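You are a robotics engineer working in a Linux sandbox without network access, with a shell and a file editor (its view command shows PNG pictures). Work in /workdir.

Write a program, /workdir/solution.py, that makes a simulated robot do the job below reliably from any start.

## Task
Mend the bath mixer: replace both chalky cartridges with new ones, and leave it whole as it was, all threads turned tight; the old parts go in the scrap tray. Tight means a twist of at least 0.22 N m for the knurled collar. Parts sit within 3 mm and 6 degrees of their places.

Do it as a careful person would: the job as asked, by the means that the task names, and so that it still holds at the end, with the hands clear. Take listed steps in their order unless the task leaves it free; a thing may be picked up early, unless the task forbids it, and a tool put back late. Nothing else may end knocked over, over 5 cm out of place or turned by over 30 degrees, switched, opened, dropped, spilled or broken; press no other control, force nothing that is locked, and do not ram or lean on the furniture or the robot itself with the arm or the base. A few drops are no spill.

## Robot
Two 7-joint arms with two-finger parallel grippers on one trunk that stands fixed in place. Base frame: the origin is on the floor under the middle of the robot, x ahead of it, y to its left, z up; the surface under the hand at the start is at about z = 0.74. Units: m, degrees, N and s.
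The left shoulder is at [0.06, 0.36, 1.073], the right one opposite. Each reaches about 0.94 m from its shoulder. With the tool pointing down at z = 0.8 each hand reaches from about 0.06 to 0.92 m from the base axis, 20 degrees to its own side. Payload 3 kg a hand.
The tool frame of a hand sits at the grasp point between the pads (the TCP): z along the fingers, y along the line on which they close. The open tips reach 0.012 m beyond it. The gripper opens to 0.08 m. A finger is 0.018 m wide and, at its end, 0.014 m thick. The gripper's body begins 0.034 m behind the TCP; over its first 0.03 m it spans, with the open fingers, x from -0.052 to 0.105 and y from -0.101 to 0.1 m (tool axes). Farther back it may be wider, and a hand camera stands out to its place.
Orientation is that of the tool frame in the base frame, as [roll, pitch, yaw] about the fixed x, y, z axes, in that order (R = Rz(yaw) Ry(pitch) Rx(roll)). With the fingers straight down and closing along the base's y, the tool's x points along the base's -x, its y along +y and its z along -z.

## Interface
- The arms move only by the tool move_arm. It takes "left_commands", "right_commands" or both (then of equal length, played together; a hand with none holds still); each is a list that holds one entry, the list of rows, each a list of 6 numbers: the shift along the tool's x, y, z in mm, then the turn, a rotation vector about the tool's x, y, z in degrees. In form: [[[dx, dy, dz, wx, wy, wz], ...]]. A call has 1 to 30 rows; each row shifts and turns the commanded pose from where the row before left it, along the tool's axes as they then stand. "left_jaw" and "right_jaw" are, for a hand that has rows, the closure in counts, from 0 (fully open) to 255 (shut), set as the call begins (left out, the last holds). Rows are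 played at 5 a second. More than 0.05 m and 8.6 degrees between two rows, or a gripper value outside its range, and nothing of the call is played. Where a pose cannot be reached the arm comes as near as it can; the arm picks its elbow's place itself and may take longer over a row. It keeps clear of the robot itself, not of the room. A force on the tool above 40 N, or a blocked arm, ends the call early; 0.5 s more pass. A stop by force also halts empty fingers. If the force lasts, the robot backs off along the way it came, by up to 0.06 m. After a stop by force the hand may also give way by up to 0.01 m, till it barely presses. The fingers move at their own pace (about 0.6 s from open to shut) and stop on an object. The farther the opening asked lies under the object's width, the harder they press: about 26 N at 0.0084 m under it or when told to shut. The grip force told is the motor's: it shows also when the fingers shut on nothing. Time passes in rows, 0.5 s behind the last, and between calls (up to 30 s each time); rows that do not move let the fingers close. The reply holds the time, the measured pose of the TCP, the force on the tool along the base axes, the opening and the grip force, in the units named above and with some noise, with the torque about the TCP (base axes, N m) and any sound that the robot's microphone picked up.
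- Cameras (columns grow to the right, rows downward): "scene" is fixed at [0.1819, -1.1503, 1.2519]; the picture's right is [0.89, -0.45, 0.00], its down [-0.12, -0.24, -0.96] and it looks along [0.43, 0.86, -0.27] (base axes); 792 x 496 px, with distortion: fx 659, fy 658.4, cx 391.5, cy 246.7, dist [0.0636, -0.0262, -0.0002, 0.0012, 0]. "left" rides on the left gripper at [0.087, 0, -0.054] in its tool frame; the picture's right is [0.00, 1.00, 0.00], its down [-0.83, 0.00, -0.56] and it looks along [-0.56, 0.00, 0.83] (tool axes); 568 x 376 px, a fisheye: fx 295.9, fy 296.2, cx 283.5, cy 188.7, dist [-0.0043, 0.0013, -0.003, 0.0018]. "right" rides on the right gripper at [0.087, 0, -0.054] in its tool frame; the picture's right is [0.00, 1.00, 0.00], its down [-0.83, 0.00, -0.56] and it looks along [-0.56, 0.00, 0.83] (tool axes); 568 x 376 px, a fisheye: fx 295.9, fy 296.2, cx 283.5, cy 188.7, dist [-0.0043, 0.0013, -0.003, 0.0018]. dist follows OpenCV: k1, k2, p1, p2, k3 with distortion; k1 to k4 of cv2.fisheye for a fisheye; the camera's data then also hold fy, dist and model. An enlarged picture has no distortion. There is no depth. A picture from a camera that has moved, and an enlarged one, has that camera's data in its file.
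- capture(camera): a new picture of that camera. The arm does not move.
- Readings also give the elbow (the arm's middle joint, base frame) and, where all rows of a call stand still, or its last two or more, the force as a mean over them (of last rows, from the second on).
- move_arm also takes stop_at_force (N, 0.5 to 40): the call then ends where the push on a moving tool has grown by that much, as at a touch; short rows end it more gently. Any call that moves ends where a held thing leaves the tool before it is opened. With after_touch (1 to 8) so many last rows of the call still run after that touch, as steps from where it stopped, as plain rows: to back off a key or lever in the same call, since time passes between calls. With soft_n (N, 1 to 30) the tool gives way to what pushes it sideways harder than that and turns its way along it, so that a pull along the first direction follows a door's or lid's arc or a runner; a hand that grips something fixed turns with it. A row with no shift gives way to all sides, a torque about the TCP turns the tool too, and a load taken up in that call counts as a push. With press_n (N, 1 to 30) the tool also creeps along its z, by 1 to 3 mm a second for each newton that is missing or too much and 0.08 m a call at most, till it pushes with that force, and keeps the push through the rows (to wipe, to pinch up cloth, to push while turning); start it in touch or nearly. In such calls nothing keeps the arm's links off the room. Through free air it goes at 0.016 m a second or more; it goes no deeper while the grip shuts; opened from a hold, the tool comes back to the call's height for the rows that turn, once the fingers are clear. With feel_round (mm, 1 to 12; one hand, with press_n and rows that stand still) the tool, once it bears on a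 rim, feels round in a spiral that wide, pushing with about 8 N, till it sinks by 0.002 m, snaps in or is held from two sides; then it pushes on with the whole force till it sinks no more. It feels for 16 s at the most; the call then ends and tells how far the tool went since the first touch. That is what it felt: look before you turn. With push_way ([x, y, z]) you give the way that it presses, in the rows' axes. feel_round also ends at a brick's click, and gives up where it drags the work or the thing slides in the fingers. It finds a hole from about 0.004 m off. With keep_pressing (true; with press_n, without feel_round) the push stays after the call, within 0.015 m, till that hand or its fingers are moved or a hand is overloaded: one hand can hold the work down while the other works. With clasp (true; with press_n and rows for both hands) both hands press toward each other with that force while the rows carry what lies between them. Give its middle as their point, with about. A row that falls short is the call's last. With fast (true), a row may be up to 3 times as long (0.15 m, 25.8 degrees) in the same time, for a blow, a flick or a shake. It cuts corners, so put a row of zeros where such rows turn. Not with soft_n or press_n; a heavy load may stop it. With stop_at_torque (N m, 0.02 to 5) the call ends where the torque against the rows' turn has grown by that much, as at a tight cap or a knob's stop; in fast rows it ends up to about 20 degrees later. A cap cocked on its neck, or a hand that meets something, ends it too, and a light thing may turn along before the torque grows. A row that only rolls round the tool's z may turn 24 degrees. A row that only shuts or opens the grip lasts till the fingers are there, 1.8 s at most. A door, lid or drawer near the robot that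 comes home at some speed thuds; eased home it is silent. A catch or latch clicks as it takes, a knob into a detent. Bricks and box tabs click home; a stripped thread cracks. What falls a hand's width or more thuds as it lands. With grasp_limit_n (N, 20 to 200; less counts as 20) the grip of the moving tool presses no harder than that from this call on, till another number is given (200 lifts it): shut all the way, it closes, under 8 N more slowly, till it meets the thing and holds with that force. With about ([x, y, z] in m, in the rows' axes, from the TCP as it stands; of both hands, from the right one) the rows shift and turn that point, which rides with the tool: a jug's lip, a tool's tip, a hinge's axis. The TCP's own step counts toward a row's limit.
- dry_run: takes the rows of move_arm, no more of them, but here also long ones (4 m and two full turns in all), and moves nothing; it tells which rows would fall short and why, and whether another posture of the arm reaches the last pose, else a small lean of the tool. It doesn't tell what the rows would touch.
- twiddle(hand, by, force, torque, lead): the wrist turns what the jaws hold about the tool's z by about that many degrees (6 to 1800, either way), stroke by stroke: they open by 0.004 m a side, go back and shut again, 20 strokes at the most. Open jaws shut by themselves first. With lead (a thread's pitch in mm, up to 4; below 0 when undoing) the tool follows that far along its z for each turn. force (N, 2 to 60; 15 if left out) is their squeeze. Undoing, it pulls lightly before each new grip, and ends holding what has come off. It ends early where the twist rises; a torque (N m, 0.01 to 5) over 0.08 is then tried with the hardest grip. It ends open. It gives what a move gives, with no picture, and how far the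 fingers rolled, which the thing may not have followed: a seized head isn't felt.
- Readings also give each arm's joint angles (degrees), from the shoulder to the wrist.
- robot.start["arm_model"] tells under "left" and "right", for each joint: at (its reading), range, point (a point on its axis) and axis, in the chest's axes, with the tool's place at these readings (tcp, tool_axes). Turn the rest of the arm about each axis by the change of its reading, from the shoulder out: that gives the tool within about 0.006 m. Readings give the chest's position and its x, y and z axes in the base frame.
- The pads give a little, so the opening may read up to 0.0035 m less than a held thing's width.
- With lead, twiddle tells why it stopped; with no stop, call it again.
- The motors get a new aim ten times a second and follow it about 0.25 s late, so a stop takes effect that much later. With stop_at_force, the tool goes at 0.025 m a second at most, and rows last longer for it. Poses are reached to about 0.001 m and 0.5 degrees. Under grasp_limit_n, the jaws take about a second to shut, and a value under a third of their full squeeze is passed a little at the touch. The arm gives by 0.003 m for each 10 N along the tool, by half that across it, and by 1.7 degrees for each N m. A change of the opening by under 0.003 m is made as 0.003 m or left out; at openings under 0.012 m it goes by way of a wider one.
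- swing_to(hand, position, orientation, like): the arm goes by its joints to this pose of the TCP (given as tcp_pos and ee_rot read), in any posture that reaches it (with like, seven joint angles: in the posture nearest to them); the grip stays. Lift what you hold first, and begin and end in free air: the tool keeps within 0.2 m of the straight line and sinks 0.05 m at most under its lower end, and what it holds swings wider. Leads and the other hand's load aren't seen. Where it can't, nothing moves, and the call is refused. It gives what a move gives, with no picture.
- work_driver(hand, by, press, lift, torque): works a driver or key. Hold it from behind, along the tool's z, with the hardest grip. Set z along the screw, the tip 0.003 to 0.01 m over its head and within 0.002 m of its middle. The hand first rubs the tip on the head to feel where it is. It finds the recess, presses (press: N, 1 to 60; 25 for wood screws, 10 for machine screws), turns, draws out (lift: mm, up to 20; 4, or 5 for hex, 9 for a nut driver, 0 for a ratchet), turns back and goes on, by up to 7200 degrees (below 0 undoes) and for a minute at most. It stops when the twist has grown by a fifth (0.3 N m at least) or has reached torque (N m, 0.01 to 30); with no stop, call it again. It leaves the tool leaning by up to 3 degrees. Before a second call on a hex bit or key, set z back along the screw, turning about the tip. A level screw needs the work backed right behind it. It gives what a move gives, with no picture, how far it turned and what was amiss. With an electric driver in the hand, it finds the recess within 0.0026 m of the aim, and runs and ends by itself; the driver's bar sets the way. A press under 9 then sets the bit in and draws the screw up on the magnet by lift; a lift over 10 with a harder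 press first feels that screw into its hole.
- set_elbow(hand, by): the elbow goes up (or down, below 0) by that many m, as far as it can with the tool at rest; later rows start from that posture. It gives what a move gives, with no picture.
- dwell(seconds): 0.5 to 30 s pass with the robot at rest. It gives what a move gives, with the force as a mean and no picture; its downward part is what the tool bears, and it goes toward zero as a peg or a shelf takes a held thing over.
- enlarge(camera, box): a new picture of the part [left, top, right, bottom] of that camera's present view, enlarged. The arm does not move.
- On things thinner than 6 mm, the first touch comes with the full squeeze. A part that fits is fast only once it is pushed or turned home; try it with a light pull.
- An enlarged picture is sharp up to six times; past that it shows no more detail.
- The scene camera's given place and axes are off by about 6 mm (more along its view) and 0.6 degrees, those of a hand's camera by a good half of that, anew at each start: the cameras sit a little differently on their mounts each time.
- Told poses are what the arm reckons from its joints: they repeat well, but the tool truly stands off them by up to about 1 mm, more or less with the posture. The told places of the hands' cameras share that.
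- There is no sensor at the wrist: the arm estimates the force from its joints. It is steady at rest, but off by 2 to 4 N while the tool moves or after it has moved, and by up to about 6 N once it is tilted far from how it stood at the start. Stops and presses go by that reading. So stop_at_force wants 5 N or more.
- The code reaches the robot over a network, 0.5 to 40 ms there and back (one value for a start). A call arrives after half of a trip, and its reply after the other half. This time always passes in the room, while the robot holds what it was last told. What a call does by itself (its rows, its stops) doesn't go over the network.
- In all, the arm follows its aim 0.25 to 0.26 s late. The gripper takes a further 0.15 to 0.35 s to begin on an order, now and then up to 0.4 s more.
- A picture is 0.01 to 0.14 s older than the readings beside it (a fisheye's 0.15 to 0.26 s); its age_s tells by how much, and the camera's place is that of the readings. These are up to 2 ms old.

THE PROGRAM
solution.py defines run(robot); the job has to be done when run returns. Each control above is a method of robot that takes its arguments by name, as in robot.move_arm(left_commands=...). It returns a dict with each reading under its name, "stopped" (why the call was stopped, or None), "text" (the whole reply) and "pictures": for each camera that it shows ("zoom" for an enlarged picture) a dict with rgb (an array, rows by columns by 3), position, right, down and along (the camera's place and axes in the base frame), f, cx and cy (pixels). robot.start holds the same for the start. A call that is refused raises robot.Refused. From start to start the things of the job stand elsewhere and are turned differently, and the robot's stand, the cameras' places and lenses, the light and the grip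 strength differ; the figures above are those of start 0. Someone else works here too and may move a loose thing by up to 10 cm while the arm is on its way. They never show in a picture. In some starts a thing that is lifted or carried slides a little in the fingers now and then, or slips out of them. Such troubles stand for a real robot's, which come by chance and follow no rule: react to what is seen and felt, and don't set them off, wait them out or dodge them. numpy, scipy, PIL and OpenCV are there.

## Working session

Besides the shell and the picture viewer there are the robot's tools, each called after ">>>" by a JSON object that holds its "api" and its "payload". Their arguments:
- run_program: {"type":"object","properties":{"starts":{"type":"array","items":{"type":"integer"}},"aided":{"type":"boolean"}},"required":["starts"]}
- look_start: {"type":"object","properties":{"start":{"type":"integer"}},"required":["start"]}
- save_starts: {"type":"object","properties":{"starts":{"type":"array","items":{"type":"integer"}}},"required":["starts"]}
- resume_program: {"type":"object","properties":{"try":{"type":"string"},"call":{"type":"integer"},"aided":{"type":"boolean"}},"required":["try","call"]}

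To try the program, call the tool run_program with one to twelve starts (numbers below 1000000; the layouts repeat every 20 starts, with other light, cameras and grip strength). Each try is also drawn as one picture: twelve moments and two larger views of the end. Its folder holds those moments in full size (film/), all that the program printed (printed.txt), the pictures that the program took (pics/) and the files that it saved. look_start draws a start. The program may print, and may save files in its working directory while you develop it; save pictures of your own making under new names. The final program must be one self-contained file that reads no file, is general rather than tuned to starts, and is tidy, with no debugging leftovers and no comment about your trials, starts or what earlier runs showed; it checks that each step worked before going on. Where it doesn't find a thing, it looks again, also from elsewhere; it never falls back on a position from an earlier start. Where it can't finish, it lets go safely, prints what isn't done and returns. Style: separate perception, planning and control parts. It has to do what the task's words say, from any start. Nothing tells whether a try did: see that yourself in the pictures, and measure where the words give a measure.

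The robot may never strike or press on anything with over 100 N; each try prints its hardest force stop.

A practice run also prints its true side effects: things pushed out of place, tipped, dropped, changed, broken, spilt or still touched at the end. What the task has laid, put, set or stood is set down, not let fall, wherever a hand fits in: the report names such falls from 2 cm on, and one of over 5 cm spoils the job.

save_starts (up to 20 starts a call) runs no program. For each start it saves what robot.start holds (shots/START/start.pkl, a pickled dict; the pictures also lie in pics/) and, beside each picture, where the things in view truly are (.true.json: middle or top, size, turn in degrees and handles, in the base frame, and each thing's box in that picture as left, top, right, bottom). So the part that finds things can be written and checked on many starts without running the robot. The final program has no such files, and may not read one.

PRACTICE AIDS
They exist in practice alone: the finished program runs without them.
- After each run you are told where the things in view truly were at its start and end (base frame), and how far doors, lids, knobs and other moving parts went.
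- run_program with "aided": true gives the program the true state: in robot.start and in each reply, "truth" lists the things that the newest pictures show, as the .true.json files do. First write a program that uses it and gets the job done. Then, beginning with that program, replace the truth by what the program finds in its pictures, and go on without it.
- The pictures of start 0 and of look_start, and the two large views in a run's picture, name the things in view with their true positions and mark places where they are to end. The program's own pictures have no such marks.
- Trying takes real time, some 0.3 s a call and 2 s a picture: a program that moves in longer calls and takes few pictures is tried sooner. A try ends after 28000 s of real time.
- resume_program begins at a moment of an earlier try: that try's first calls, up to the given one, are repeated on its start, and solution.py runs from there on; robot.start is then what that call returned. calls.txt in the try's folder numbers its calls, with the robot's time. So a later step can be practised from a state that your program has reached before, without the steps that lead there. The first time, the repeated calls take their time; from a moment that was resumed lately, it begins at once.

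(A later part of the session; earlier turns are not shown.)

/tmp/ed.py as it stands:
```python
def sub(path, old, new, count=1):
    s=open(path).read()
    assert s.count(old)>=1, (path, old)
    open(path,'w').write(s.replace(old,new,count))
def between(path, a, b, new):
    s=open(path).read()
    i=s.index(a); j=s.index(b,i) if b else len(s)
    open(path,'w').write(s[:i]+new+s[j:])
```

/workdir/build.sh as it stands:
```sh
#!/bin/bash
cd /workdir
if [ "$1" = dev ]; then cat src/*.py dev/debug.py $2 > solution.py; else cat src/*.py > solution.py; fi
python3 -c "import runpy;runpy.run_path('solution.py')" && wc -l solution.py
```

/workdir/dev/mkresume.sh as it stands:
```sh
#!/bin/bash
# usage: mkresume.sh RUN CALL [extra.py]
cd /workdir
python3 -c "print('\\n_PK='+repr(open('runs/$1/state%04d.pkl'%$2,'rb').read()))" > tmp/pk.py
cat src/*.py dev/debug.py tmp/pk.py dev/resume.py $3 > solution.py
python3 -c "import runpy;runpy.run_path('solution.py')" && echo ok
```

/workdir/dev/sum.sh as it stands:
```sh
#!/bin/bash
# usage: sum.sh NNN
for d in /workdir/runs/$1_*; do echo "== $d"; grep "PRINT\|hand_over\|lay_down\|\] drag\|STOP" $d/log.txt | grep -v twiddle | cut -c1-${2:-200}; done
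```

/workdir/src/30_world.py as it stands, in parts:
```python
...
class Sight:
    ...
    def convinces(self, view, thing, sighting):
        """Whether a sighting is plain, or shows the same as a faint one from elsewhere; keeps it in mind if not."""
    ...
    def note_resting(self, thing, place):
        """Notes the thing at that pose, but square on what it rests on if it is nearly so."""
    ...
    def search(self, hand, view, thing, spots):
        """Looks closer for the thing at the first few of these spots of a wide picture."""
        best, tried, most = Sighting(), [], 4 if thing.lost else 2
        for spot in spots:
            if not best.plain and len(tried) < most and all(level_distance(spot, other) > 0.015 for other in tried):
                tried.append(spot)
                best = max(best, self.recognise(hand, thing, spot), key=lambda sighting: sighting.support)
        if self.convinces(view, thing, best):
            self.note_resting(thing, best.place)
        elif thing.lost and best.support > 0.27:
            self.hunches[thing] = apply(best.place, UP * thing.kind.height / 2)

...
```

```bash
cd /workdir && sed -n 640,692p runs/038_start65/log.txt | cut -c1-200; ls runs/038_start65/state* | tr '\n' ' '
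```

```text
[917 t2100]   fit343 recognise old cold cartridge sup 0.22 [ 0.6447 -0.1952  0.7538] tilt 90.5 yaw -102 moved [-0.9 17.3  0.3] err [-1.8 -4.9 -3.5] 5.3s
[917 t2100]   fit344 recognise old cold cartridge sup 0.45 [ 0.6474 -0.1557  0.7988] tilt 158.5 yaw 156 moved [ 6.6 20.4 -1.3] err  9.3s
[917 t2100]   fit345 recognise old cold cartridge sup 0.47 [ 0.6475 -0.1558  0.7984] tilt 159.4 yaw 166 moved [ 0.1 -0.1 -0.4] err  0.6s
[918 t2100]   fit346 recognise old cold cartridge sup 0.24 [ 0.6497 -0.1578  0.7414] tilt 0.7 yaw 0 moved [15.7  1.2  1.4] err  0.5s
[918 t2100]   fit347 recognise old cold cartridge sup 0.21 [ 0.6584 -0.1268  0.748 ] tilt 81.4 yaw -94 moved [21.9  0.7 -1.6] err [ 3.1  0.7 -4.2] 5.3s
[919 t2100]   fit348 recognise cold handle sup 0.56 [ 0.6527 -0.1595  0.7401] tilt 0.1 yaw -2 moved [-5.  -3.7  0.1] err [-0.3 -0.6 -0.4] 0.9s
[919 t2100]   fit349 recognise cold handle sup 0.41 [ 0.6472 -0.1539  0.7746] tilt 155.5 yaw 84 moved [-5.8 -3.2  1. ] err [-1.1  0.2  2.6] 6.3s
[919 t2100]   fit350 recognise cold handle sup 0.40 [ 0.6472 -0.1539  0.7749] tilt 155.8 yaw 84 moved [ 0.  -0.   0.3] err [-1.1  0.2  2.9] 0.6s
[919 t2100]   fit351 recognise cold handle sup 0.42 [ 0.6604 -0.1667  0.7409] tilt 21.6 yaw 178 moved [-1.4 -6.3 -3.8] err [ 2.9 -3.6 -0.8] 6.0s
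[919 t2100]   fit352 recognise cold handle sup 0.44 [ 0.6592 -0.1668  0.7403] tilt 19.7 yaw -177 moved [-0.9  0.3 -0.6] err [ 2.5 -3.6 -1.2] 0.6s
[919 t2100]    lost ['cold handle'] strays [array([0.8593, 0.1084]), array([ 0.3055, -0.2398]), array([0.2988, 0.1304]), array([ 0.6559, -0.1548])] leaflet True
[922 t2164] take_stock ['right']
[924 t2164]   fit353 recognise scrap tray sup 0.71 [ 0.662 -0.27   0.74 ] tilt 0.2 yaw 90 moved [  5.9 -10.2  -0. ] err [-0.9 -1.1  0.5] 0.6s
[925 t2164]   fit354 recognise old hot cartridge sup 0.24 [ 0.6579 -0.1599  0.7396] tilt 0.3 yaw -0 moved [ 5.5  0.1 -0.4] err  0.4s
[925 t2164]   fit355 recognise old hot cartridge sup 0.24 [ 0.6662 -0.1275  0.7496] tilt 82.0 yaw -102 moved [7.2 1.6 0. ] err [ 6.3  0.5 -3. ] 4.6s
[925 t2164]   fit356 recognise old hot cartridge sup 0.45 [ 0.6436 -0.1602  0.7976] tilt 157.8 yaw -172 moved [ 3.6  1.5 -2.5] err [ 2.6  0.3 10.9] 9.1s
[925 t2164]   fit357 recognise old hot cartridge sup 0.44 [ 0.644  -0.1597  0.7947] tilt 158.7 yaw -172 moved [ 0.4  0.5 -2.9] err [2.5 0.6 7.8] 0.5s
[926 t2164]   fit358 recognise old cold cartridge sup 0.24 [ 0.6579 -0.1599  0.7396] tilt 0.3 yaw -0 moved [ 5.5  0.1 -0.4] err  0.4s
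[926 t2164]   fit359 recognise old cold cartridge sup 0.25 [ 0.6664 -0.1276  0.7497] tilt 82.4 yaw -102 moved [7.4 1.5 0.1] err [ 6.5  0.4 -3.1] 4.7s
[926 t2164]   fit360 recognise old cold cartridge sup 0.47 [ 0.6433 -0.1599  0.7985] tilt 157.9 yaw 179 moved [ 3.4 -0.1 -1.6] err  9.1s
[926 t2164]   fit361 recognise old cold cartridge sup 0.49 [ 0.6433 -0.1593  0.8001] tilt 158.7 yaw 170 moved [0.1 0.7 1.6] err  0.5s
[927 t2164]   fit362 recognise cold handle sup 0.19 [ 0.6816 -0.1474  0.7404] tilt 0.1 yaw 82 moved [-15.9  11.7   0.4] err  0.8s
[927 t2164]   fit363 recognise cold handle sup 0.24 [ 0.6648 -0.1347  0.7484] tilt 54.2 yaw 41 moved [-22.   16.6  -1.4] err  5.8s
[927 t2164]   fit364 recognise cold handle sup 0.30 [ 0.7029 -0.1435  0.773 ] tilt 111.0 yaw -69 moved [-9.9 15.6  2.9] err  5.4s
[928 t2164]   fit365 recognise cold handle sup 0.22 [ 0.6683 -0.3131  0.7441] tilt 0.1 yaw 22 moved [-0.5  0.2  0.1] err  0.5s
[928 t2164]   fit366 recognise cold handle sup 0.27 [ 0.6727 -0.3094  0.7524] tilt 47.6 yaw -146 moved [-4.4 13.1 -1. ] err  4.1s
[928 t2164]   fit367 recognise cold handle sup 0.23 [ 0.6666 -0.2992  0.7462] tilt 21.2 yaw 178 moved [-6.3 18.7  1.6] err  3.7s
[928 t2164]    lost ['cold handle'] strays [array([0.8593, 0.1084]), array([ 0.3055, -0.2398]), array([0.2988, 0.1304])] leaflet True
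[932 t2223] take_stock ['right']
[934 t2223]   fit368 recognise cold handle sup 0.18 [ 0.662  -0.1475  0.7598] tilt 0.1 yaw 73 moved [-19.6   4.6  -0.2] err  0.7s
[934 t2223]   fit369 recognise cold handle sup 0.26 [ 0.6666 -0.1473  0.7696] tilt 53.0 yaw -91 moved [-23.8  -5.   -0.3] err  6.0s
[934 t2223]   fit370 recognise cold handle sup 0.29 [ 0.6663 -0.1543  0.7401] tilt 27.0 yaw -97 moved [-20.3  -5.8  -4.6] err [ 6.3  2.  -2.2] 5.5s
[934 t2223]    lost ['cold handle'] strays [array([0.8593, 0.1084]), array([ 0.3055, -0.2398]), array([0.2988, 0.1304])] leaflet True
[938 t2244] take_stock ['right']
[940 t2244]   fit371 recognise old hot cartridge sup 0.33 [ 0.6532 -0.1617  0.7398] tilt 0.2 yaw -0 moved [ -2.6 -21.4  -0.2] err  0.4s
[940 t2244]   fit372 recognise old hot cartridge sup 0.30 [ 0.6867 -0.1605  0.7485] tilt 82.3 yaw 180 moved [ -0.7 -20.   -1. ] err [ 2.  -1.6 -4.1] 5.1s
[940 t2244]   fit373 recognise old hot cartridge sup 0.45 [ 0.6504 -0.1501  0.8001] tilt 157.3 yaw 78 moved [ -8.1 -22.   -0. ] err  10.1s
[940 t2244]   fit374 recognise old hot cartridge sup 0.52 [ 0.6512 -0.1503  0.8003] tilt 157.8 yaw 76 moved [ 0.8 -0.2  0.3] err  0.5s
[941 t2244]   fit375 recognise old cold cartridge sup 0.25 [ 0.6514 -0.1569  0.7396] tilt 0.3 yaw -0 moved [-2.3  3.1 -0.4] err  0.4s
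[941 t2244]   fit376 recognise old cold cartridge sup 0.27 [ 0.6869 -0.1588  0.7499] tilt 81.0 yaw -180 moved [1.5 1.4 0.4] err [ 2.3 -0.4 -2. ] 5.3s
[941 t2244]   fit377 recognise old cold cartridge sup 0.45 [ 0.6505 -0.1507  0.798 ] tilt 158.2 yaw 109 moved [ 0.8 -2.5 -2.1] err [ 1.4 -2.9 11.2] 10.1s
[941 t2244]   fit378 recognise old cold cartridge sup 0.51 [ 0.65   -0.1506  0.8002] tilt 158.8 yaw 94 moved [-1.5 -0.2  2.2] err  0.6s
[942 t2244]   fit379 recognise cold handle sup 0.22 [ 0.6611 -0.1384  0.7603] tilt 0.0 yaw 75 moved [-19.2   5.7   0.3] err  0.8s
[942 t2244]   fit380 recognise cold handle sup 0.24 [ 0.6689 -0.1758  0.771 ] tilt 61.3 yaw -165 moved [-21.2 -20.9  -0. ] err  6.3s
[942 t2244]   fit381 recognise cold handle sup 0.32 [ 0.6608 -0.1671  0.7478] tilt 22.0 yaw 180 moved [-23.7 -18.4   3.1] err [ 3.6 -3.5  6.1] 5.3s
[942 t2244]   fit382 recognise cold handle sup 0.40 [ 0.6571 -0.1658  0.7416] tilt 18.2 yaw 177 moved [-3.7  1.3 -6.2] err [ 0.1 -3.5  0.2] 0.4s
[943 t2244]   fit383 recognise cold handle sup 0.55 [ 0.6529 -0.1597  0.7394] tilt 0.2 yaw -2 moved [ -3.8 -17.8  -0.6] err [-0.2 -0.7 -1.1] 0.8s
[943 t2244]   fit384 recognise cold handle sup 0.38 [ 0.6546 -0.1617  0.7738] tilt 176.5 yaw -179 moved [ -2.1 -19.8   0.8] err [ 1.6 -3.7  0.3] 5.9s
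[943 t2244]   fit385 recognise cold handle sup 0.39 [ 0.6481 -0.1569  0.7749] tilt 158.1 yaw 84 moved [ -4.3 -19.7   1.1] err [-0.6 -2.3  2.6] 5.6s
[943 t2244]   fit386 recognise cold handle sup 0.41 [ 0.6482 -0.1581  0.775 ] tilt 160.0 yaw 89 moved [ 0.5 -0.8  0.1] err [-0.5 -2.7  2.5] 0.5s
[943 t2244]    lost [] strays [array([0.8593, 0.1084]), array([ 0.3055, -0.2398]), array([0.2988, 0.1304])] leaflet True
[943 t2244] plan ['cold handle']
[943 t2244] PRINT Trying again, as no hand finds a way to move the cold handle.
runs/038_start65/state0080.pkl runs/038_start65/state0095.pkl runs/038_start65/state0109.pkl runs/038_start65/state0126.pkl runs/038_start65/state0164.pkl runs/038_start65/state0221.pkl runs/038_start65/state0270.pkl runs/038_start65/state0285.pkl runs/038_start65/state0330.pkl runs/038_start65/state0360.pkl runs/038_start65/state0375.pkl runs/038_start65/state0384.pkl runs/038_start65/state0417.pkl runs/038_start65/state0440.pkl runs/038_start65/state0447.pkl runs/038_start65/state0496.pkl runs/038_start65/state0548.pkl runs/038_start65/state0556.pkl runs/038_start65/state0563.pkl runs/038_start65/state0601.pkl runs/038_start65/state0646.pkl runs/038_start65/state0663.pkl runs/038_start65/state0676.pkl runs/038_start65/state0691.pkl runs/038_start65/state0697.pkl runs/038_start65/state0713.pkl runs/038_start65/state0719.pkl runs/038_start65/state0773.pkl runs/038_start65/state0810.pkl runs/038_start65/state0854.pkl runs/038_start65/state0870.pkl runs/038_start65/state0890.pkl runs/038_start65/state0908.pkl runs/038_start65/state0943.pkl runs/038_start65/state0994.pkl runs/038_start65/state1041.pkl runs/038_start65/state1109.pkl runs/038_start65/state1147.pkl runs/038_start65/state1189.pkl runs/038_start65/state1242.pkl runs/038_start65/state1257.pkl runs/038_start65/state1322.pkl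 runs/038_start65/state1331.pkl runs/038_start65/state1338.pkl 
```

```bash
cd /workdir && grep -n "PRINT\|   ->\|\] plan" runs/038_start64/log.txt | cut -c1-170 | grep -B6 -A4 "missed" | head -50; grep -h "PRINT" runs/03[3-8]*/log.txt | sed 's/.*PRINT //' | sort | uniq -c | sort -rn
```

```text
388:[632 t1344]    -> left [0.3809 0.1798 0.7605] yaw 0 lean 0 0.013000000000000001 0.064 None
431:[701 t1550] plan ['hot handle']
432:[702 t1550]    -> left [0.4997 0.2187 0.76  ] yaw -0 lean 0 0.02 0.055 None
441:[718 t1576] PRINT Trying again, as the hot handle slipped out.
457:[731 t1600] plan ['hot handle']
458:[732 t1600]    -> left [0.5462 0.1614 0.7609] yaw -67 lean 30 0.02 0.055 None
465:[742 t1627] PRINT Trying again, as the fingers missed the hot handle.
466:[742 t1627] plan ['hot handle']
467:[743 t1627]    -> left [0.5459 0.1612 0.7607] yaw -68 lean 30 0.02 0.055 None
474:[753 t1647] PRINT Trying again, as the fingers missed the hot handle.
475:[753 t1647] plan ['hot handle']
476:[754 t1647]    -> left [0.548  0.1542 0.7606] yaw -69 lean 30 0.02 0.055 None
483:[763 t1667] PRINT Trying again, as the fingers missed the hot handle.
484:[763 t1667] plan ['hot handle']
485:[764 t1667]    -> left [0.5501 0.1469 0.7606] yaw -67 lean 30 0.02 0.055 None
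499:[783 t1703] plan ['hot handle']
500:[784 t1703]    -> left [0.4959 0.2197 0.7606] yaw -17 lean 50 0.02 0.055 None
     30 Trying again, as no hand finds a way to move the old cold cartridge.
     23 Trying again, as the right hand met something.
     18 The mixer is mended.
     13 Trying again, as the cold collar slipped out.
     11 Trying again, as the hot collar slipped out.
      9 Trying again, as the cold handle slipped out.
      8 Trying again, as no hand finds a way to move the cold handle.
      7 Trying again, as the old cold cartridge slipped out.
      6 Trying again, as the right hand fell short.
      6 Trying again, as the hot handle slipped out.
      6 Trying again, as the fingers missed the hot handle.
      6 Trying again, as the cold collar has gone.
      5 Trying again, as the new cartridge slipped out.
      4 Trying again, as the old hot cartridge slipped out.
      4 Taking stock, as the cold collar did not get to its place.
      3 Trying again, as the hot handle has gone.
      3 Taking stock, as the old cold cartridge did not get to its place.
      3 Taking stock, as the hot handle is nowhere to be seen.
      2 Trying again, as the old cold cartridge is not where it was put.
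      2 Trying again, as the left hand met something.
      2 Trying again, as the fingers missed the cold collar.
      2 Trying again, as the cold collar is not where it was put.
      2 Trying again, as the cold collar does not come off.
      2 The old hot cartridge is not in the scrap tray.
      1 Trying again, as the spot for the old cold cartridge is no longer fit.
      1 Trying again, as the old hot cartridge is not where it was put.
      1 Trying again, as the old cold cartridge has gone.
      1 Trying again, as the left hand fell short.
      1 Trying again, as the hot handle is not where it was put.
      1 Trying again, as the hot collar has moved.
      1 Trying again, as the fingers missed the hot collar.
      1 Trying again, as the cold handle is not where it was put.
      1 Trying again, as the cold collar has moved.
      1 The hot tap has no handle in its place.
      1 Taking stock, as the cold handle did not get to its place.
```

```bash
cd /workdir && python3 - <<'E'
import sys; sys.path.insert(0,'/tmp')
from ed import *
sub('src/30_world.py','''        if self.convinces(view, thing, best):
            self.note_resting(thing, best.place)''','''        if (thing.lost or best.plain) and self.convinces(view, thing, best):
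            self.note_resting(thing, best.place)''')
E
dev/mkresume.sh 038_start65 908; cat dev/resume.py
```

```text
ok

_init=Job.__init__
def _restore(self,robot):
    d=_pickle.loads(_PK); now=robot.start; robot.start=d['start']; _init(self,robot); w=self.world
    for h,(m,t) in zip(self.hands,d['cams']): h.camera.mount,h.camera.table_tone=m,t; h.read(robot.dwell(seconds=0.5))
    get=lambda i: None if i is None else self.hands[i=='right'] if isinstance(i,str) else w.things[i]
    for t,(l,lost,r,i) in zip(w.things,d['things']): t.local,t.lost,t.rested,t.holder=l,lost,r,get(i)
    for t,(a,b,i) in zip(w.taps,d['taps']): t.handle_turn,t.tight,t.new=a,b,get(i)
    w.mixer,w.leaflet=d['mixer'],d['leaflet']
Job.__init__=_restore
```

>>> {"api": "resume_program", "payload": {"try": "038_start65", "call": 908}}

```text
start 65: the program ran to its end; ended at 2320 s after 91 calls; force stops 0; side effects: none; picture: runs/039_start65/film.png
truly, at the start (base frame, m): brass cartridge middle [0.575, 0.118, 0.772], turned -124.0 degrees; hot tap handle middle [0.73, 0.045, 0.863], turned -90.0 degrees; brass cartridge middle [0.808, 0.336, 0.772], turned 106.0 degrees; cold tap handle middle [0.73, -0.105, 0.863], turned -90.0 degrees; knurled collar middle [0.73, 0.045, 0.821], turned -90.0 degrees; knurled collar middle [0.73, -0.105, 0.821], turned -90.0 degrees; chalky cartridge middle [0.73, 0.045, 0.832], turned -90.0 degrees; chalky cartridge middle [0.73, -0.105, 0.832], turned -90.0 degrees; scrap tray top [0.665, -0.239, 0.744], turned -85.0 degrees; scrap tray middle [0.665, -0.239, 0.752], turned -85.0 degrees
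truly, at the end (base frame, m): brass cartridge middle [0.73, -0.104, 0.832], turned 39.0 degrees; hot tap handle middle [0.73, 0.045, 0.862], turned 0.0 degrees; brass cartridge middle [0.73, 0.046, 0.832], turned 101.0 degrees; cold tap handle middle [0.73, -0.105, 0.862], turned -90.0 degrees; knurled collar middle [0.73, 0.045, 0.821], turned 46.0 degrees; knurled collar middle [0.73, -0.105, 0.821], turned -83.0 degrees; chalky cartridge middle [0.636, -0.267, 0.759], turned 154.0 degrees; chalky cartridge middle [0.661, -0.294, 0.776], turned -127.0 degrees; scrap tray top [0.663, -0.269, 0.744], turned -91.0 degrees; scrap tray middle [0.663, -0.269, 0.752], turned -91.0 degrees
The mixer is mended.
```

```bash
cd /workdir && cp -r src src_bak_039 && ./build.sh && awk 'length>120' solution.py | wc -l && grep -n -i "debug\|truth\|open(\|pickle\|start [0-9]\|trial\|earlier run\|imwrite" solution.py; python3 -m pyflakes solution.py 2>/dev/null; md5sum solution.py; dev/sum.sh 039; ls runs | tail -5; df -h /workdir | tail -1
```

```text
2213 solution.py
0
664ae79089a77fb235978fab4abe30d5  solution.py
== /workdir/runs/039_start65
[91 t2320] PRINT The mixer is mended.
038_start62
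038_start64
038_start65
038_start68
039_start65
/dev/vda        252G  6.1G   76G   8% /
```

>>> {"api": "run_program", "payload": {"starts": [140,161,182,203,224,245]}}

```text
start 140: the program ran to its end; ended at 1466 s after 699 calls; force stops 0; side effects: none; picture: runs/040_start140/film.png
truly, at the start (base frame, m): brass cartridge middle [0.798, 0.093, 0.772], turned -29.0 degrees; hot tap handle middle [0.73, 0.045, 0.863], turned -90.0 degrees; brass cartridge middle [0.69, 0.336, 0.772], turned 35.0 degrees; cold tap handle middle [0.73, -0.105, 0.863], turned -90.0 degrees; knurled collar middle [0.73, 0.045, 0.821], turned -90.0 degrees; knurled collar middle [0.73, -0.105, 0.821], turned -90.0 degrees; chalky cartridge middle [0.73, 0.045, 0.832], turned -90.0 degrees; chalky cartridge middle [0.73, -0.105, 0.832], turned -90.0 degrees; scrap tray top [0.853, -0.303, 0.744], turned -62.0 degrees; spares block middle [0.74, 0.24, 0.749], turned -90.0 degrees
truly, at the end (base frame, m): brass cartridge middle [0.73, -0.104, 0.832], turned -65.0 degrees; hot tap handle middle [0.729, 0.045, 0.862], turned -90.0 degrees; brass cartridge middle [0.73, 0.046, 0.832], turned 35.0 degrees; cold tap handle middle [0.73, -0.104, 0.862], turned -90.0 degrees; knurled collar middle [0.73, 0.045, 0.821], turned -35.0 degrees; knurled collar middle [0.73, -0.105, 0.821], turned -150.0 degrees; chalky cartridge middle [0.842, -0.282, 0.776], turned -150.0 degrees; chalky cartridge middle [0.841, -0.325, 0.776], turned -75.0 degrees; scrap tray top [0.853, -0.303, 0.744], turned -62.0 degrees
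Trying again, as the cold collar has gone.
The mixer is mended.

start 161: the program ran to its end; ended at 1448 s after 683 calls; force stops 0; side effects: none; picture: runs/040_start161/film.png
truly, at the start (base frame, m): brass cartridge middle [0.608, 0.287, 0.772], turned -14.0 degrees; hot tap handle middle [0.68, 0.145, 0.863], turned -90.0 degrees; brass cartridge middle [0.661, 0.44, 0.772], turned 134.0 degrees; cold tap handle middle [0.68, -0.005, 0.863], turned -90.0 degrees; knurled collar middle [0.68, 0.145, 0.821], turned -90.0 degrees; knurled collar middle [0.68, -0.005, 0.821], turned -90.0 degrees; chalky cartridge middle [0.68, 0.145, 0.832], turned -90.0 degrees; chalky cartridge middle [0.68, -0.005, 0.832], turned -90.0 degrees; scrap tray top [0.553, -0.214, 0.744], turned -120.0 degrees; spares block middle [0.69, 0.34, 0.749], turned -90.0 degrees; scrap tray middle [0.553, -0.214, 0.752], turned -120.0 degrees
truly, at the end (base frame, m): brass cartridge middle [0.68, -0.005, 0.832], turned -14.0 degrees; hot tap handle middle [0.68, 0.144, 0.862], turned -90.0 degrees; brass cartridge middle [0.68, 0.145, 0.832], turned 131.0 degrees; cold tap handle middle [0.681, -0.005, 0.862], turned -90.0 degrees; knurled collar middle [0.68, 0.145, 0.821], turned -51.0 degrees; knurled collar middle [0.68, -0.005, 0.821], turned 179.0 degrees; chalky cartridge middle [0.566, -0.194, 0.776], turned -41.0 degrees; chalky cartridge middle [0.55, -0.238, 0.776], turned -30.0 degrees; scrap tray top [0.554, -0.214, 0.744], turned -120.0 degrees; scrap tray middle [0.554, -0.214, 0.752], turned -120.0 degrees; spares block middle [0.69, 0.34, 0.749], turned -90.0 degrees
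Trying again, as the hot handle slipped out.
Trying again, as the fingers missed the cold collar.
Trying again, as the cold collar has moved.
The mixer is mended.

start 182: the program ran to its end; ended at 1473 s after 683 calls; force stops 0; side effects: none; picture: runs/040_start182/film.png
truly, at the start (base frame, m): brass cartridge middle [0.619, 0.128, 0.772], turned 16.0 degrees; hot tap handle middle [0.78, 0.095, 0.863], turned -90.0 degrees; brass cartridge middle [0.736, 0.2, 0.772], turned -11.0 degrees; cold tap handle middle [0.78, -0.055, 0.863], turned -90.0 degrees; knurled collar middle [0.78, 0.095, 0.821], turned -90.0 degrees; knurled collar middle [0.78, -0.055, 0.821], turned -90.0 degrees; chalky cartridge middle [0.78, 0.095, 0.832], turned -90.0 degrees; chalky cartridge middle [0.78, -0.055, 0.832], turned -90.0 degrees; scrap tray top [0.636, -0.25, 0.744], turned -109.0 degrees; scrap tray middle [0.636, -0.25, 0.752], turned -109.0 degrees; spares block middle [0.79, 0.29, 0.749], turned -90.0 degrees
truly, at the end (base frame, m): brass cartridge middle [0.78, -0.055, 0.832], turned 15.0 degrees; hot tap handle middle [0.78, 0.096, 0.862], turned -90.0 degrees; brass cartridge middle [0.78, 0.095, 0.832], turned 5.0 degrees; cold tap handle middle [0.78, -0.055, 0.862], turned -90.0 degrees; knurled collar middle [0.78, 0.095, 0.821], turned -36.0 degrees; knurled collar middle [0.78, -0.055, 0.821], turned 2.0 degrees; chalky cartridge middle [0.659, -0.258, 0.776], turned 33.0 degrees; chalky cartridge middle [0.613, -0.238, 0.776], turned -95.0 degrees; scrap tray top [0.637, -0.25, 0.744], turned -109.0 degrees; scrap tray middle [0.637, -0.25, 0.752], turned -109.0 degrees
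Trying again, as the fingers missed the cold collar.
Trying again, as the cold collar has moved.
The mixer is mended.

start 203: the program ran to its end; ended at 1586 s after 729 calls; force stops 0; side effects: none; picture: runs/040_start203/film.png
truly, at the start (base frame, m): brass cartridge middle [0.714, 0.153, 0.772], turned 75.0 degrees; hot tap handle middle [0.68, 0.045, 0.863], turned -90.0 degrees; brass cartridge middle [0.559, 0.095, 0.772], turned -28.0 degrees; cold tap handle middle [0.68, -0.105, 0.863], turned -90.0 degrees; knurled collar middle [0.68, 0.045, 0.821], turned -90.0 degrees; knurled collar middle [0.68, -0.105, 0.821], turned -90.0 degrees; chalky cartridge middle [0.68, 0.045, 0.832], turned -90.0 degrees; chalky cartridge middle [0.68, -0.105, 0.832], turned -90.0 degrees; scrap tray top [0.563, -0.214, 0.744], turned -70.0 degrees; spares block middle [0.69, 0.24, 0.749], turned -90.0 degrees; scrap tray middle [0.563, -0.214, 0.752], turned -70.0 degrees
truly, at the end (base frame, m): brass cartridge middle [0.68, 0.045, 0.832], turned 58.0 degrees; hot tap handle middle [0.68, 0.045, 0.862], turned -90.0 degrees; brass cartridge middle [0.679, -0.105, 0.832], turned -29.0 degrees; cold tap handle middle [0.68, -0.105, 0.862], turned -90.0 degrees; knurled collar middle [0.68, 0.045, 0.821], turned -22.0 degrees; knurled collar middle [0.68, -0.105, 0.821], turned -25.0 degrees; chalky cartridge middle [0.541, -0.223, 0.776], turned -90.0 degrees; chalky cartridge middle [0.584, -0.204, 0.776], turned -89.0 degrees; scrap tray top [0.564, -0.214, 0.744], turned -70.0 degrees; scrap tray middle [0.564, -0.214, 0.752], turned -70.0 degrees
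Trying again, as the hot collar has gone.
The mixer is mended.

start 224: the program ran to its end; ended at 1605 s after 703 calls; force stops 0; side effects: none; picture: runs/040_start224/film.png
truly, at the start (base frame, m): brass cartridge middle [0.795, 0.141, 0.772], turned 57.0 degrees; hot tap handle middle [0.73, 0.145, 0.863], turned -90.0 degrees; brass cartridge middle [0.603, 0.247, 0.772], turned -115.0 degrees; cold tap handle middle [0.73, -0.005, 0.863], turned -90.0 degrees; knurled collar middle [0.73, 0.145, 0.821], turned -90.0 degrees; knurled collar middle [0.73, -0.005, 0.821], turned -90.0 degrees; chalky cartridge middle [0.73, 0.145, 0.832], turned -90.0 degrees; chalky cartridge middle [0.73, -0.005, 0.832], turned -90.0 degrees; scrap tray top [0.735, -0.216, 0.744], turned -75.0 degrees; scrap tray middle [0.735, -0.216, 0.752], turned -75.0 degrees; spares block middle [0.74, 0.34, 0.749], turned -90.0 degrees
truly, at the end (base frame, m): brass cartridge middle [0.73, -0.005, 0.832], turned 56.0 degrees; hot tap handle middle [0.731, 0.144, 0.862], turned -90.0 degrees; brass cartridge middle [0.73, 0.144, 0.832], turned -116.0 degrees; cold tap handle middle [0.73, -0.005, 0.862], turned -90.0 degrees; knurled collar middle [0.73, 0.145, 0.821], turned -44.0 degrees; knurled collar middle [0.73, -0.005, 0.821], turned -95.0 degrees; chalky cartridge middle [0.711, -0.222, 0.776], turned -121.0 degrees; chalky cartridge middle [0.758, -0.205, 0.776], turned -90.0 degrees; scrap tray top [0.735, -0.216, 0.744], turned -75.0 degrees
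The mixer is mended.

start 245: the program ran to its end; ended at 1424 s after 672 calls; force stops 0; side effects: none; picture: runs/040_start245/film.png
truly, at the start (base frame, m): brass cartridge middle [0.575, 0.118, 0.772], turned -124.0 degrees; hot tap handle middle [0.73, 0.045, 0.863], turned -90.0 degrees; brass cartridge middle [0.808, 0.336, 0.772], turned 106.0 degrees; cold tap handle middle [0.73, -0.105, 0.863], turned -90.0 degrees; knurled collar middle [0.73, 0.045, 0.821], turned -90.0 degrees; knurled collar middle [0.73, -0.105, 0.821], turned -90.0 degrees; chalky cartridge middle [0.73, 0.045, 0.832], turned -90.0 degrees; chalky cartridge middle [0.73, -0.105, 0.832], turned -90.0 degrees; scrap tray top [0.665, -0.239, 0.744], turned -85.0 degrees; scrap tray middle [0.665, -0.239, 0.752], turned -85.0 degrees; spares block middle [0.74, 0.24, 0.749], turned -90.0 degrees
truly, at the end (base frame, m): brass cartridge middle [0.73, -0.105, 0.832], turned 43.0 degrees; hot tap handle middle [0.73, 0.045, 0.862], turned -90.0 degrees; brass cartridge middle [0.73, 0.045, 0.832], turned 105.0 degrees; cold tap handle middle [0.73, -0.105, 0.862], turned -89.0 degrees; knurled collar middle [0.73, 0.045, 0.821], turned -35.0 degrees; knurled collar middle [0.73, -0.105, 0.821], turned -150.0 degrees; chalky cartridge middle [0.69, -0.236, 0.776], turned -90.0 degrees; chalky cartridge middle [0.643, -0.236, 0.776], turned -90.0 degrees; scrap tray top [0.665, -0.238, 0.744], turned -85.0 degrees
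The mixer is mended.
```

View /workdir/runs/040_start161/film.png

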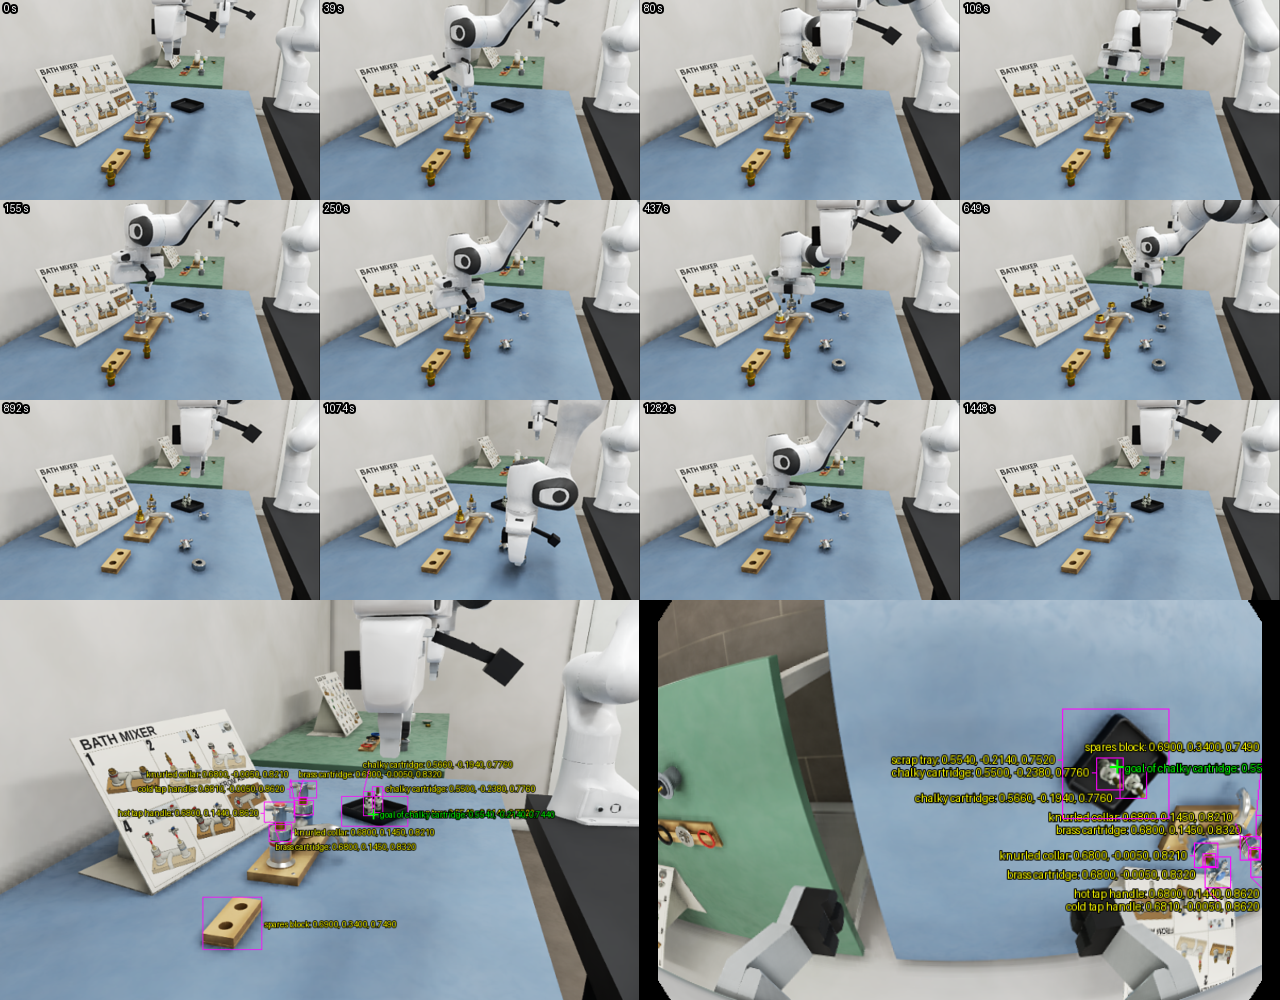

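```bash
cd /workdir && ls runs/040_start161 runs/040_start161/film; ls runs/040_start161/pics | wc -l; sed -n 1,6p runs/040_start161/calls.txt | cut -c1-250; cat runs/040_start161/printed.txt; grep -n "twiddle" runs/040_start161/calls.txt | cut -c1-200
```

```text
runs/040_start161:
calls.txt
film
film.png
pics
printed.txt
solution.py

runs/040_start161/film:
00_0s.png
01_39s.png
02_80s.png
03_106s.png
04_155s.png
05_250s.png
06_437s.png
07_649s.png
08_892s.png
09_1074s.png
10_1282s.png
11_1448s.png
282
1 1.0 s move_arm
2 4.1 s move_arm
3 4.1 s dry_run
4 7.9 s move_arm
5 8.8 s move_arm
6 8.8 s capture
Trying again, as the hot handle slipped out.
Trying again, as the fingers missed the cold collar.
Trying again, as the cold collar has moved.
The mixer is mended.
142:142 250.2 s twiddle
147:147 293.6 s twiddle
152:152 336.8 s twiddle
159:159 353.8 s twiddle
188:188 437.0 s twiddle
193:193 480.1 s twiddle
198:198 522.8 s twiddle
205:205 539.8 s twiddle
462:462 930.3 s twiddle
468:468 966.8 s twiddle
473:473 1001.4 s twiddle
478:478 1019.9 s twiddle
485:485 1042.5 s twiddle
538:538 1139.4 s twiddle
544:544 1175.2 s twiddle
549:549 1210.7 s twiddle
554:554 1229.5 s twiddle
560:560 1261.1 s twiddle
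566:566 1281.5 s twiddle
```

```bash
cd /workdir && sed -n 395,462p runs/040_start161/calls.txt | tr '\n' ';' ; echo; ls runs/040_start161/pics | grep png | tr '\n' ' '; cat dev/mont.py
```

```text
395 803.4 s capture;396 806.1 s move_arm;397 806.2 s enlarge;398 807.9 s move_arm;399 811.2 s move_arm;400 812.2 s move_arm;401 813.1 s move_arm;402 815.7 s move_arm;403 817.8 s move_arm;404 818.0 s dry_run;405 820.4 s move_arm;406 823.8 s move_arm;407 824.7 s move_arm;408 824.7 s capture;409 824.9 s enlarge;410 832.3 s enlarge;411 833.0 s dry_run;412 835.2 s move_arm;413 836.1 s move_arm;414 836.1 s capture;415 838.9 s move_arm;416 838.9 s enlarge;417 840.6 s move_arm;418 844.0 s move_arm;419 845.9 s move_arm;420 847.6 s move_arm;421 847.7 s enlarge;422 848.7 s dry_run;423 848.8 s dry_run;424 849.8 s move_arm;425 855.9 s move_arm;426 856.9 s move_arm;427 856.9 s enlarge;428 859.0 s move_arm;429 860.5 s move_arm;430 860.5 s enlarge;431 862.8 s move_arm;432 863.8 s move_arm;433 864.7 s move_arm;434 865.6 s move_arm;435 866.6 s move_arm;436 867.7 s move_arm;437 868.8 s move_arm;438 870.0 s move_arm;439 871.1 s move_arm;440 872.2 s move_arm;441 873.4 s move_arm;442 874.5 s move_arm;443 875.7 s move_arm;444 876.8 s move_arm;445 877.9 s move_arm;446 879.1 s move_arm;447 880.2 s move_arm;448 882.2 s move_arm;449 883.7 s move_arm;450 884.6 s move_arm;451 884.7 s enlarge;452 888.2 s move_arm;453 891.9 s move_arm;454 898.5 s move_arm;455 900.4 s move_arm;456 901.5 s move_arm;457 901.5 s enlarge;458 904.4 s move_arm;459 907.7 s move_arm;460 908.6 s move_arm;461 910.6 s move_arm;462 930.3 s twiddle;
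000_left.png 000_right.png 000_scene.png 007_left.png 008_zoom.png 009_zoom.png 010_zoom.png 011_zoom.png 013_zoom.png 017_zoom.png 022_zoom.png 027_zoom.png 028_zoom.png 033_zoom.png 034_zoom.png 039_zoom.png 040_zoom.png 045_zoom.png 046_zoom.png 051_zoom.png 052_zoom.png 061_zoom.png 066_zoom.png 071_zoom.png 072_zoom.png 077_zoom.png 078_zoom.png 083_zoom.png 084_zoom.png 089_zoom.png 090_zoom.png 095_zoom.png 096_zoom.png 101_zoom.png 109_zoom.png 114_zoom.png 115_right.png 122_zoom.png 127_zoom.png 134_zoom.png 140_zoom.png 148_left.png 149_zoom.png 150_zoom.png 155_left.png 156_zoom.png 162_zoom.png 172_zoom.png 178_zoom.png 184_zoom.png 193_zoom.png 197_zoom.png 198_left.png 204_zoom.png 209_zoom.png 216_zoom.png 224_zoom.png 230_zoom.png 236_zoom.png 244_zoom.png 250_zoom.png 251_right.png 257_zoom.png 261_zoom.png 266_zoom.png 273_zoom.png 277_zoom.png 278_right.png 279_zoom.png 280_zoom.png 286_zoom.png 290_zoom.png 297_zoom.png 302_zoom.png 306_zoom.png 307_left.png 308_zoom.png 314_zoom.png 318_zoom.png 325_left.png 326_zoom.png 327_zoom.png 329_zoom.png 334_zoom.png 339_zoom.png 342_zoom.png 372_zoom.png 378_left.png 379_zoom.png 381_zoom.png 387_zoom.png 394_zoom.png 396_zoom.png 433_zoom.png 439_left.png 441_zoom.png 452_left.png 453_zoom.png 454_zoom.png 458_left.png 460_zoom.png 466_zoom.png 472_zoom.png 475_zoom.png 496_zoom.png 503_zoom.png 511_zoom.png 517_zoom.png 522_zoom.png 528_zoom.png 537_zoom.png 544_left.png 546_zoom.png 552_zoom.png 559_zoom.png 562_zoom.png 578_zoom.png 582_zoom.png 591_zoom.png 596_zoom.png 602_zoom.png 607_zoom.png 613_zoom.png 622_zoom.png 627_left.png 629_zoom.png 634_zoom.png 639_zoom.png 642_zoom.png 666_zoom.png 673_right.png 675_zoom.png 682_zoom.png 687_zoom.png 690_zoom.png 716_zoom.png 720_zoom.png 721_zoom.png 728_zoom.png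 729_zoom.png 735_right.png import sys,glob
from PIL import Image, ImageDraw
def mont(fs,out='/workdir/tmp/a.png',cols=2,scale=1.0):
    ims=[Image.open(f).convert('RGB') if isinstance(f,str) else Image.fromarray(f) for f in fs]
    ims=[i.resize((int(i.width*scale),int(i.height*scale)),Image.LANCZOS) for i in ims]
    w=max(i.width for i in ims);h=max(i.height for i in ims)
    im=Image.new('RGB',(w*cols,h*((len(ims)+cols-1)//cols)))
    for k,i in enumerate(ims):
        if isinstance(fs[k],str): ImageDraw.Draw(i).text((3,3),fs[k].split('/')[-1],fill=(255,0,255))
        im.paste(i,((k%cols)*w,(k//cols)*h))
    im.save(out)
if __name__=='__main__':
    mont(sys.argv[3:],cols=int(sys.argv[1]),scale=float(sys.argv[2]))
```

```bash
cd /workdir/runs/040_start161/pics && python3 /workdir/dev/mont.py 3 0.75 439_left.png 441_zoom.png 452_left.png 454_zoom.png 458_left.png 460_zoom.png
```

```text
(no output)
```

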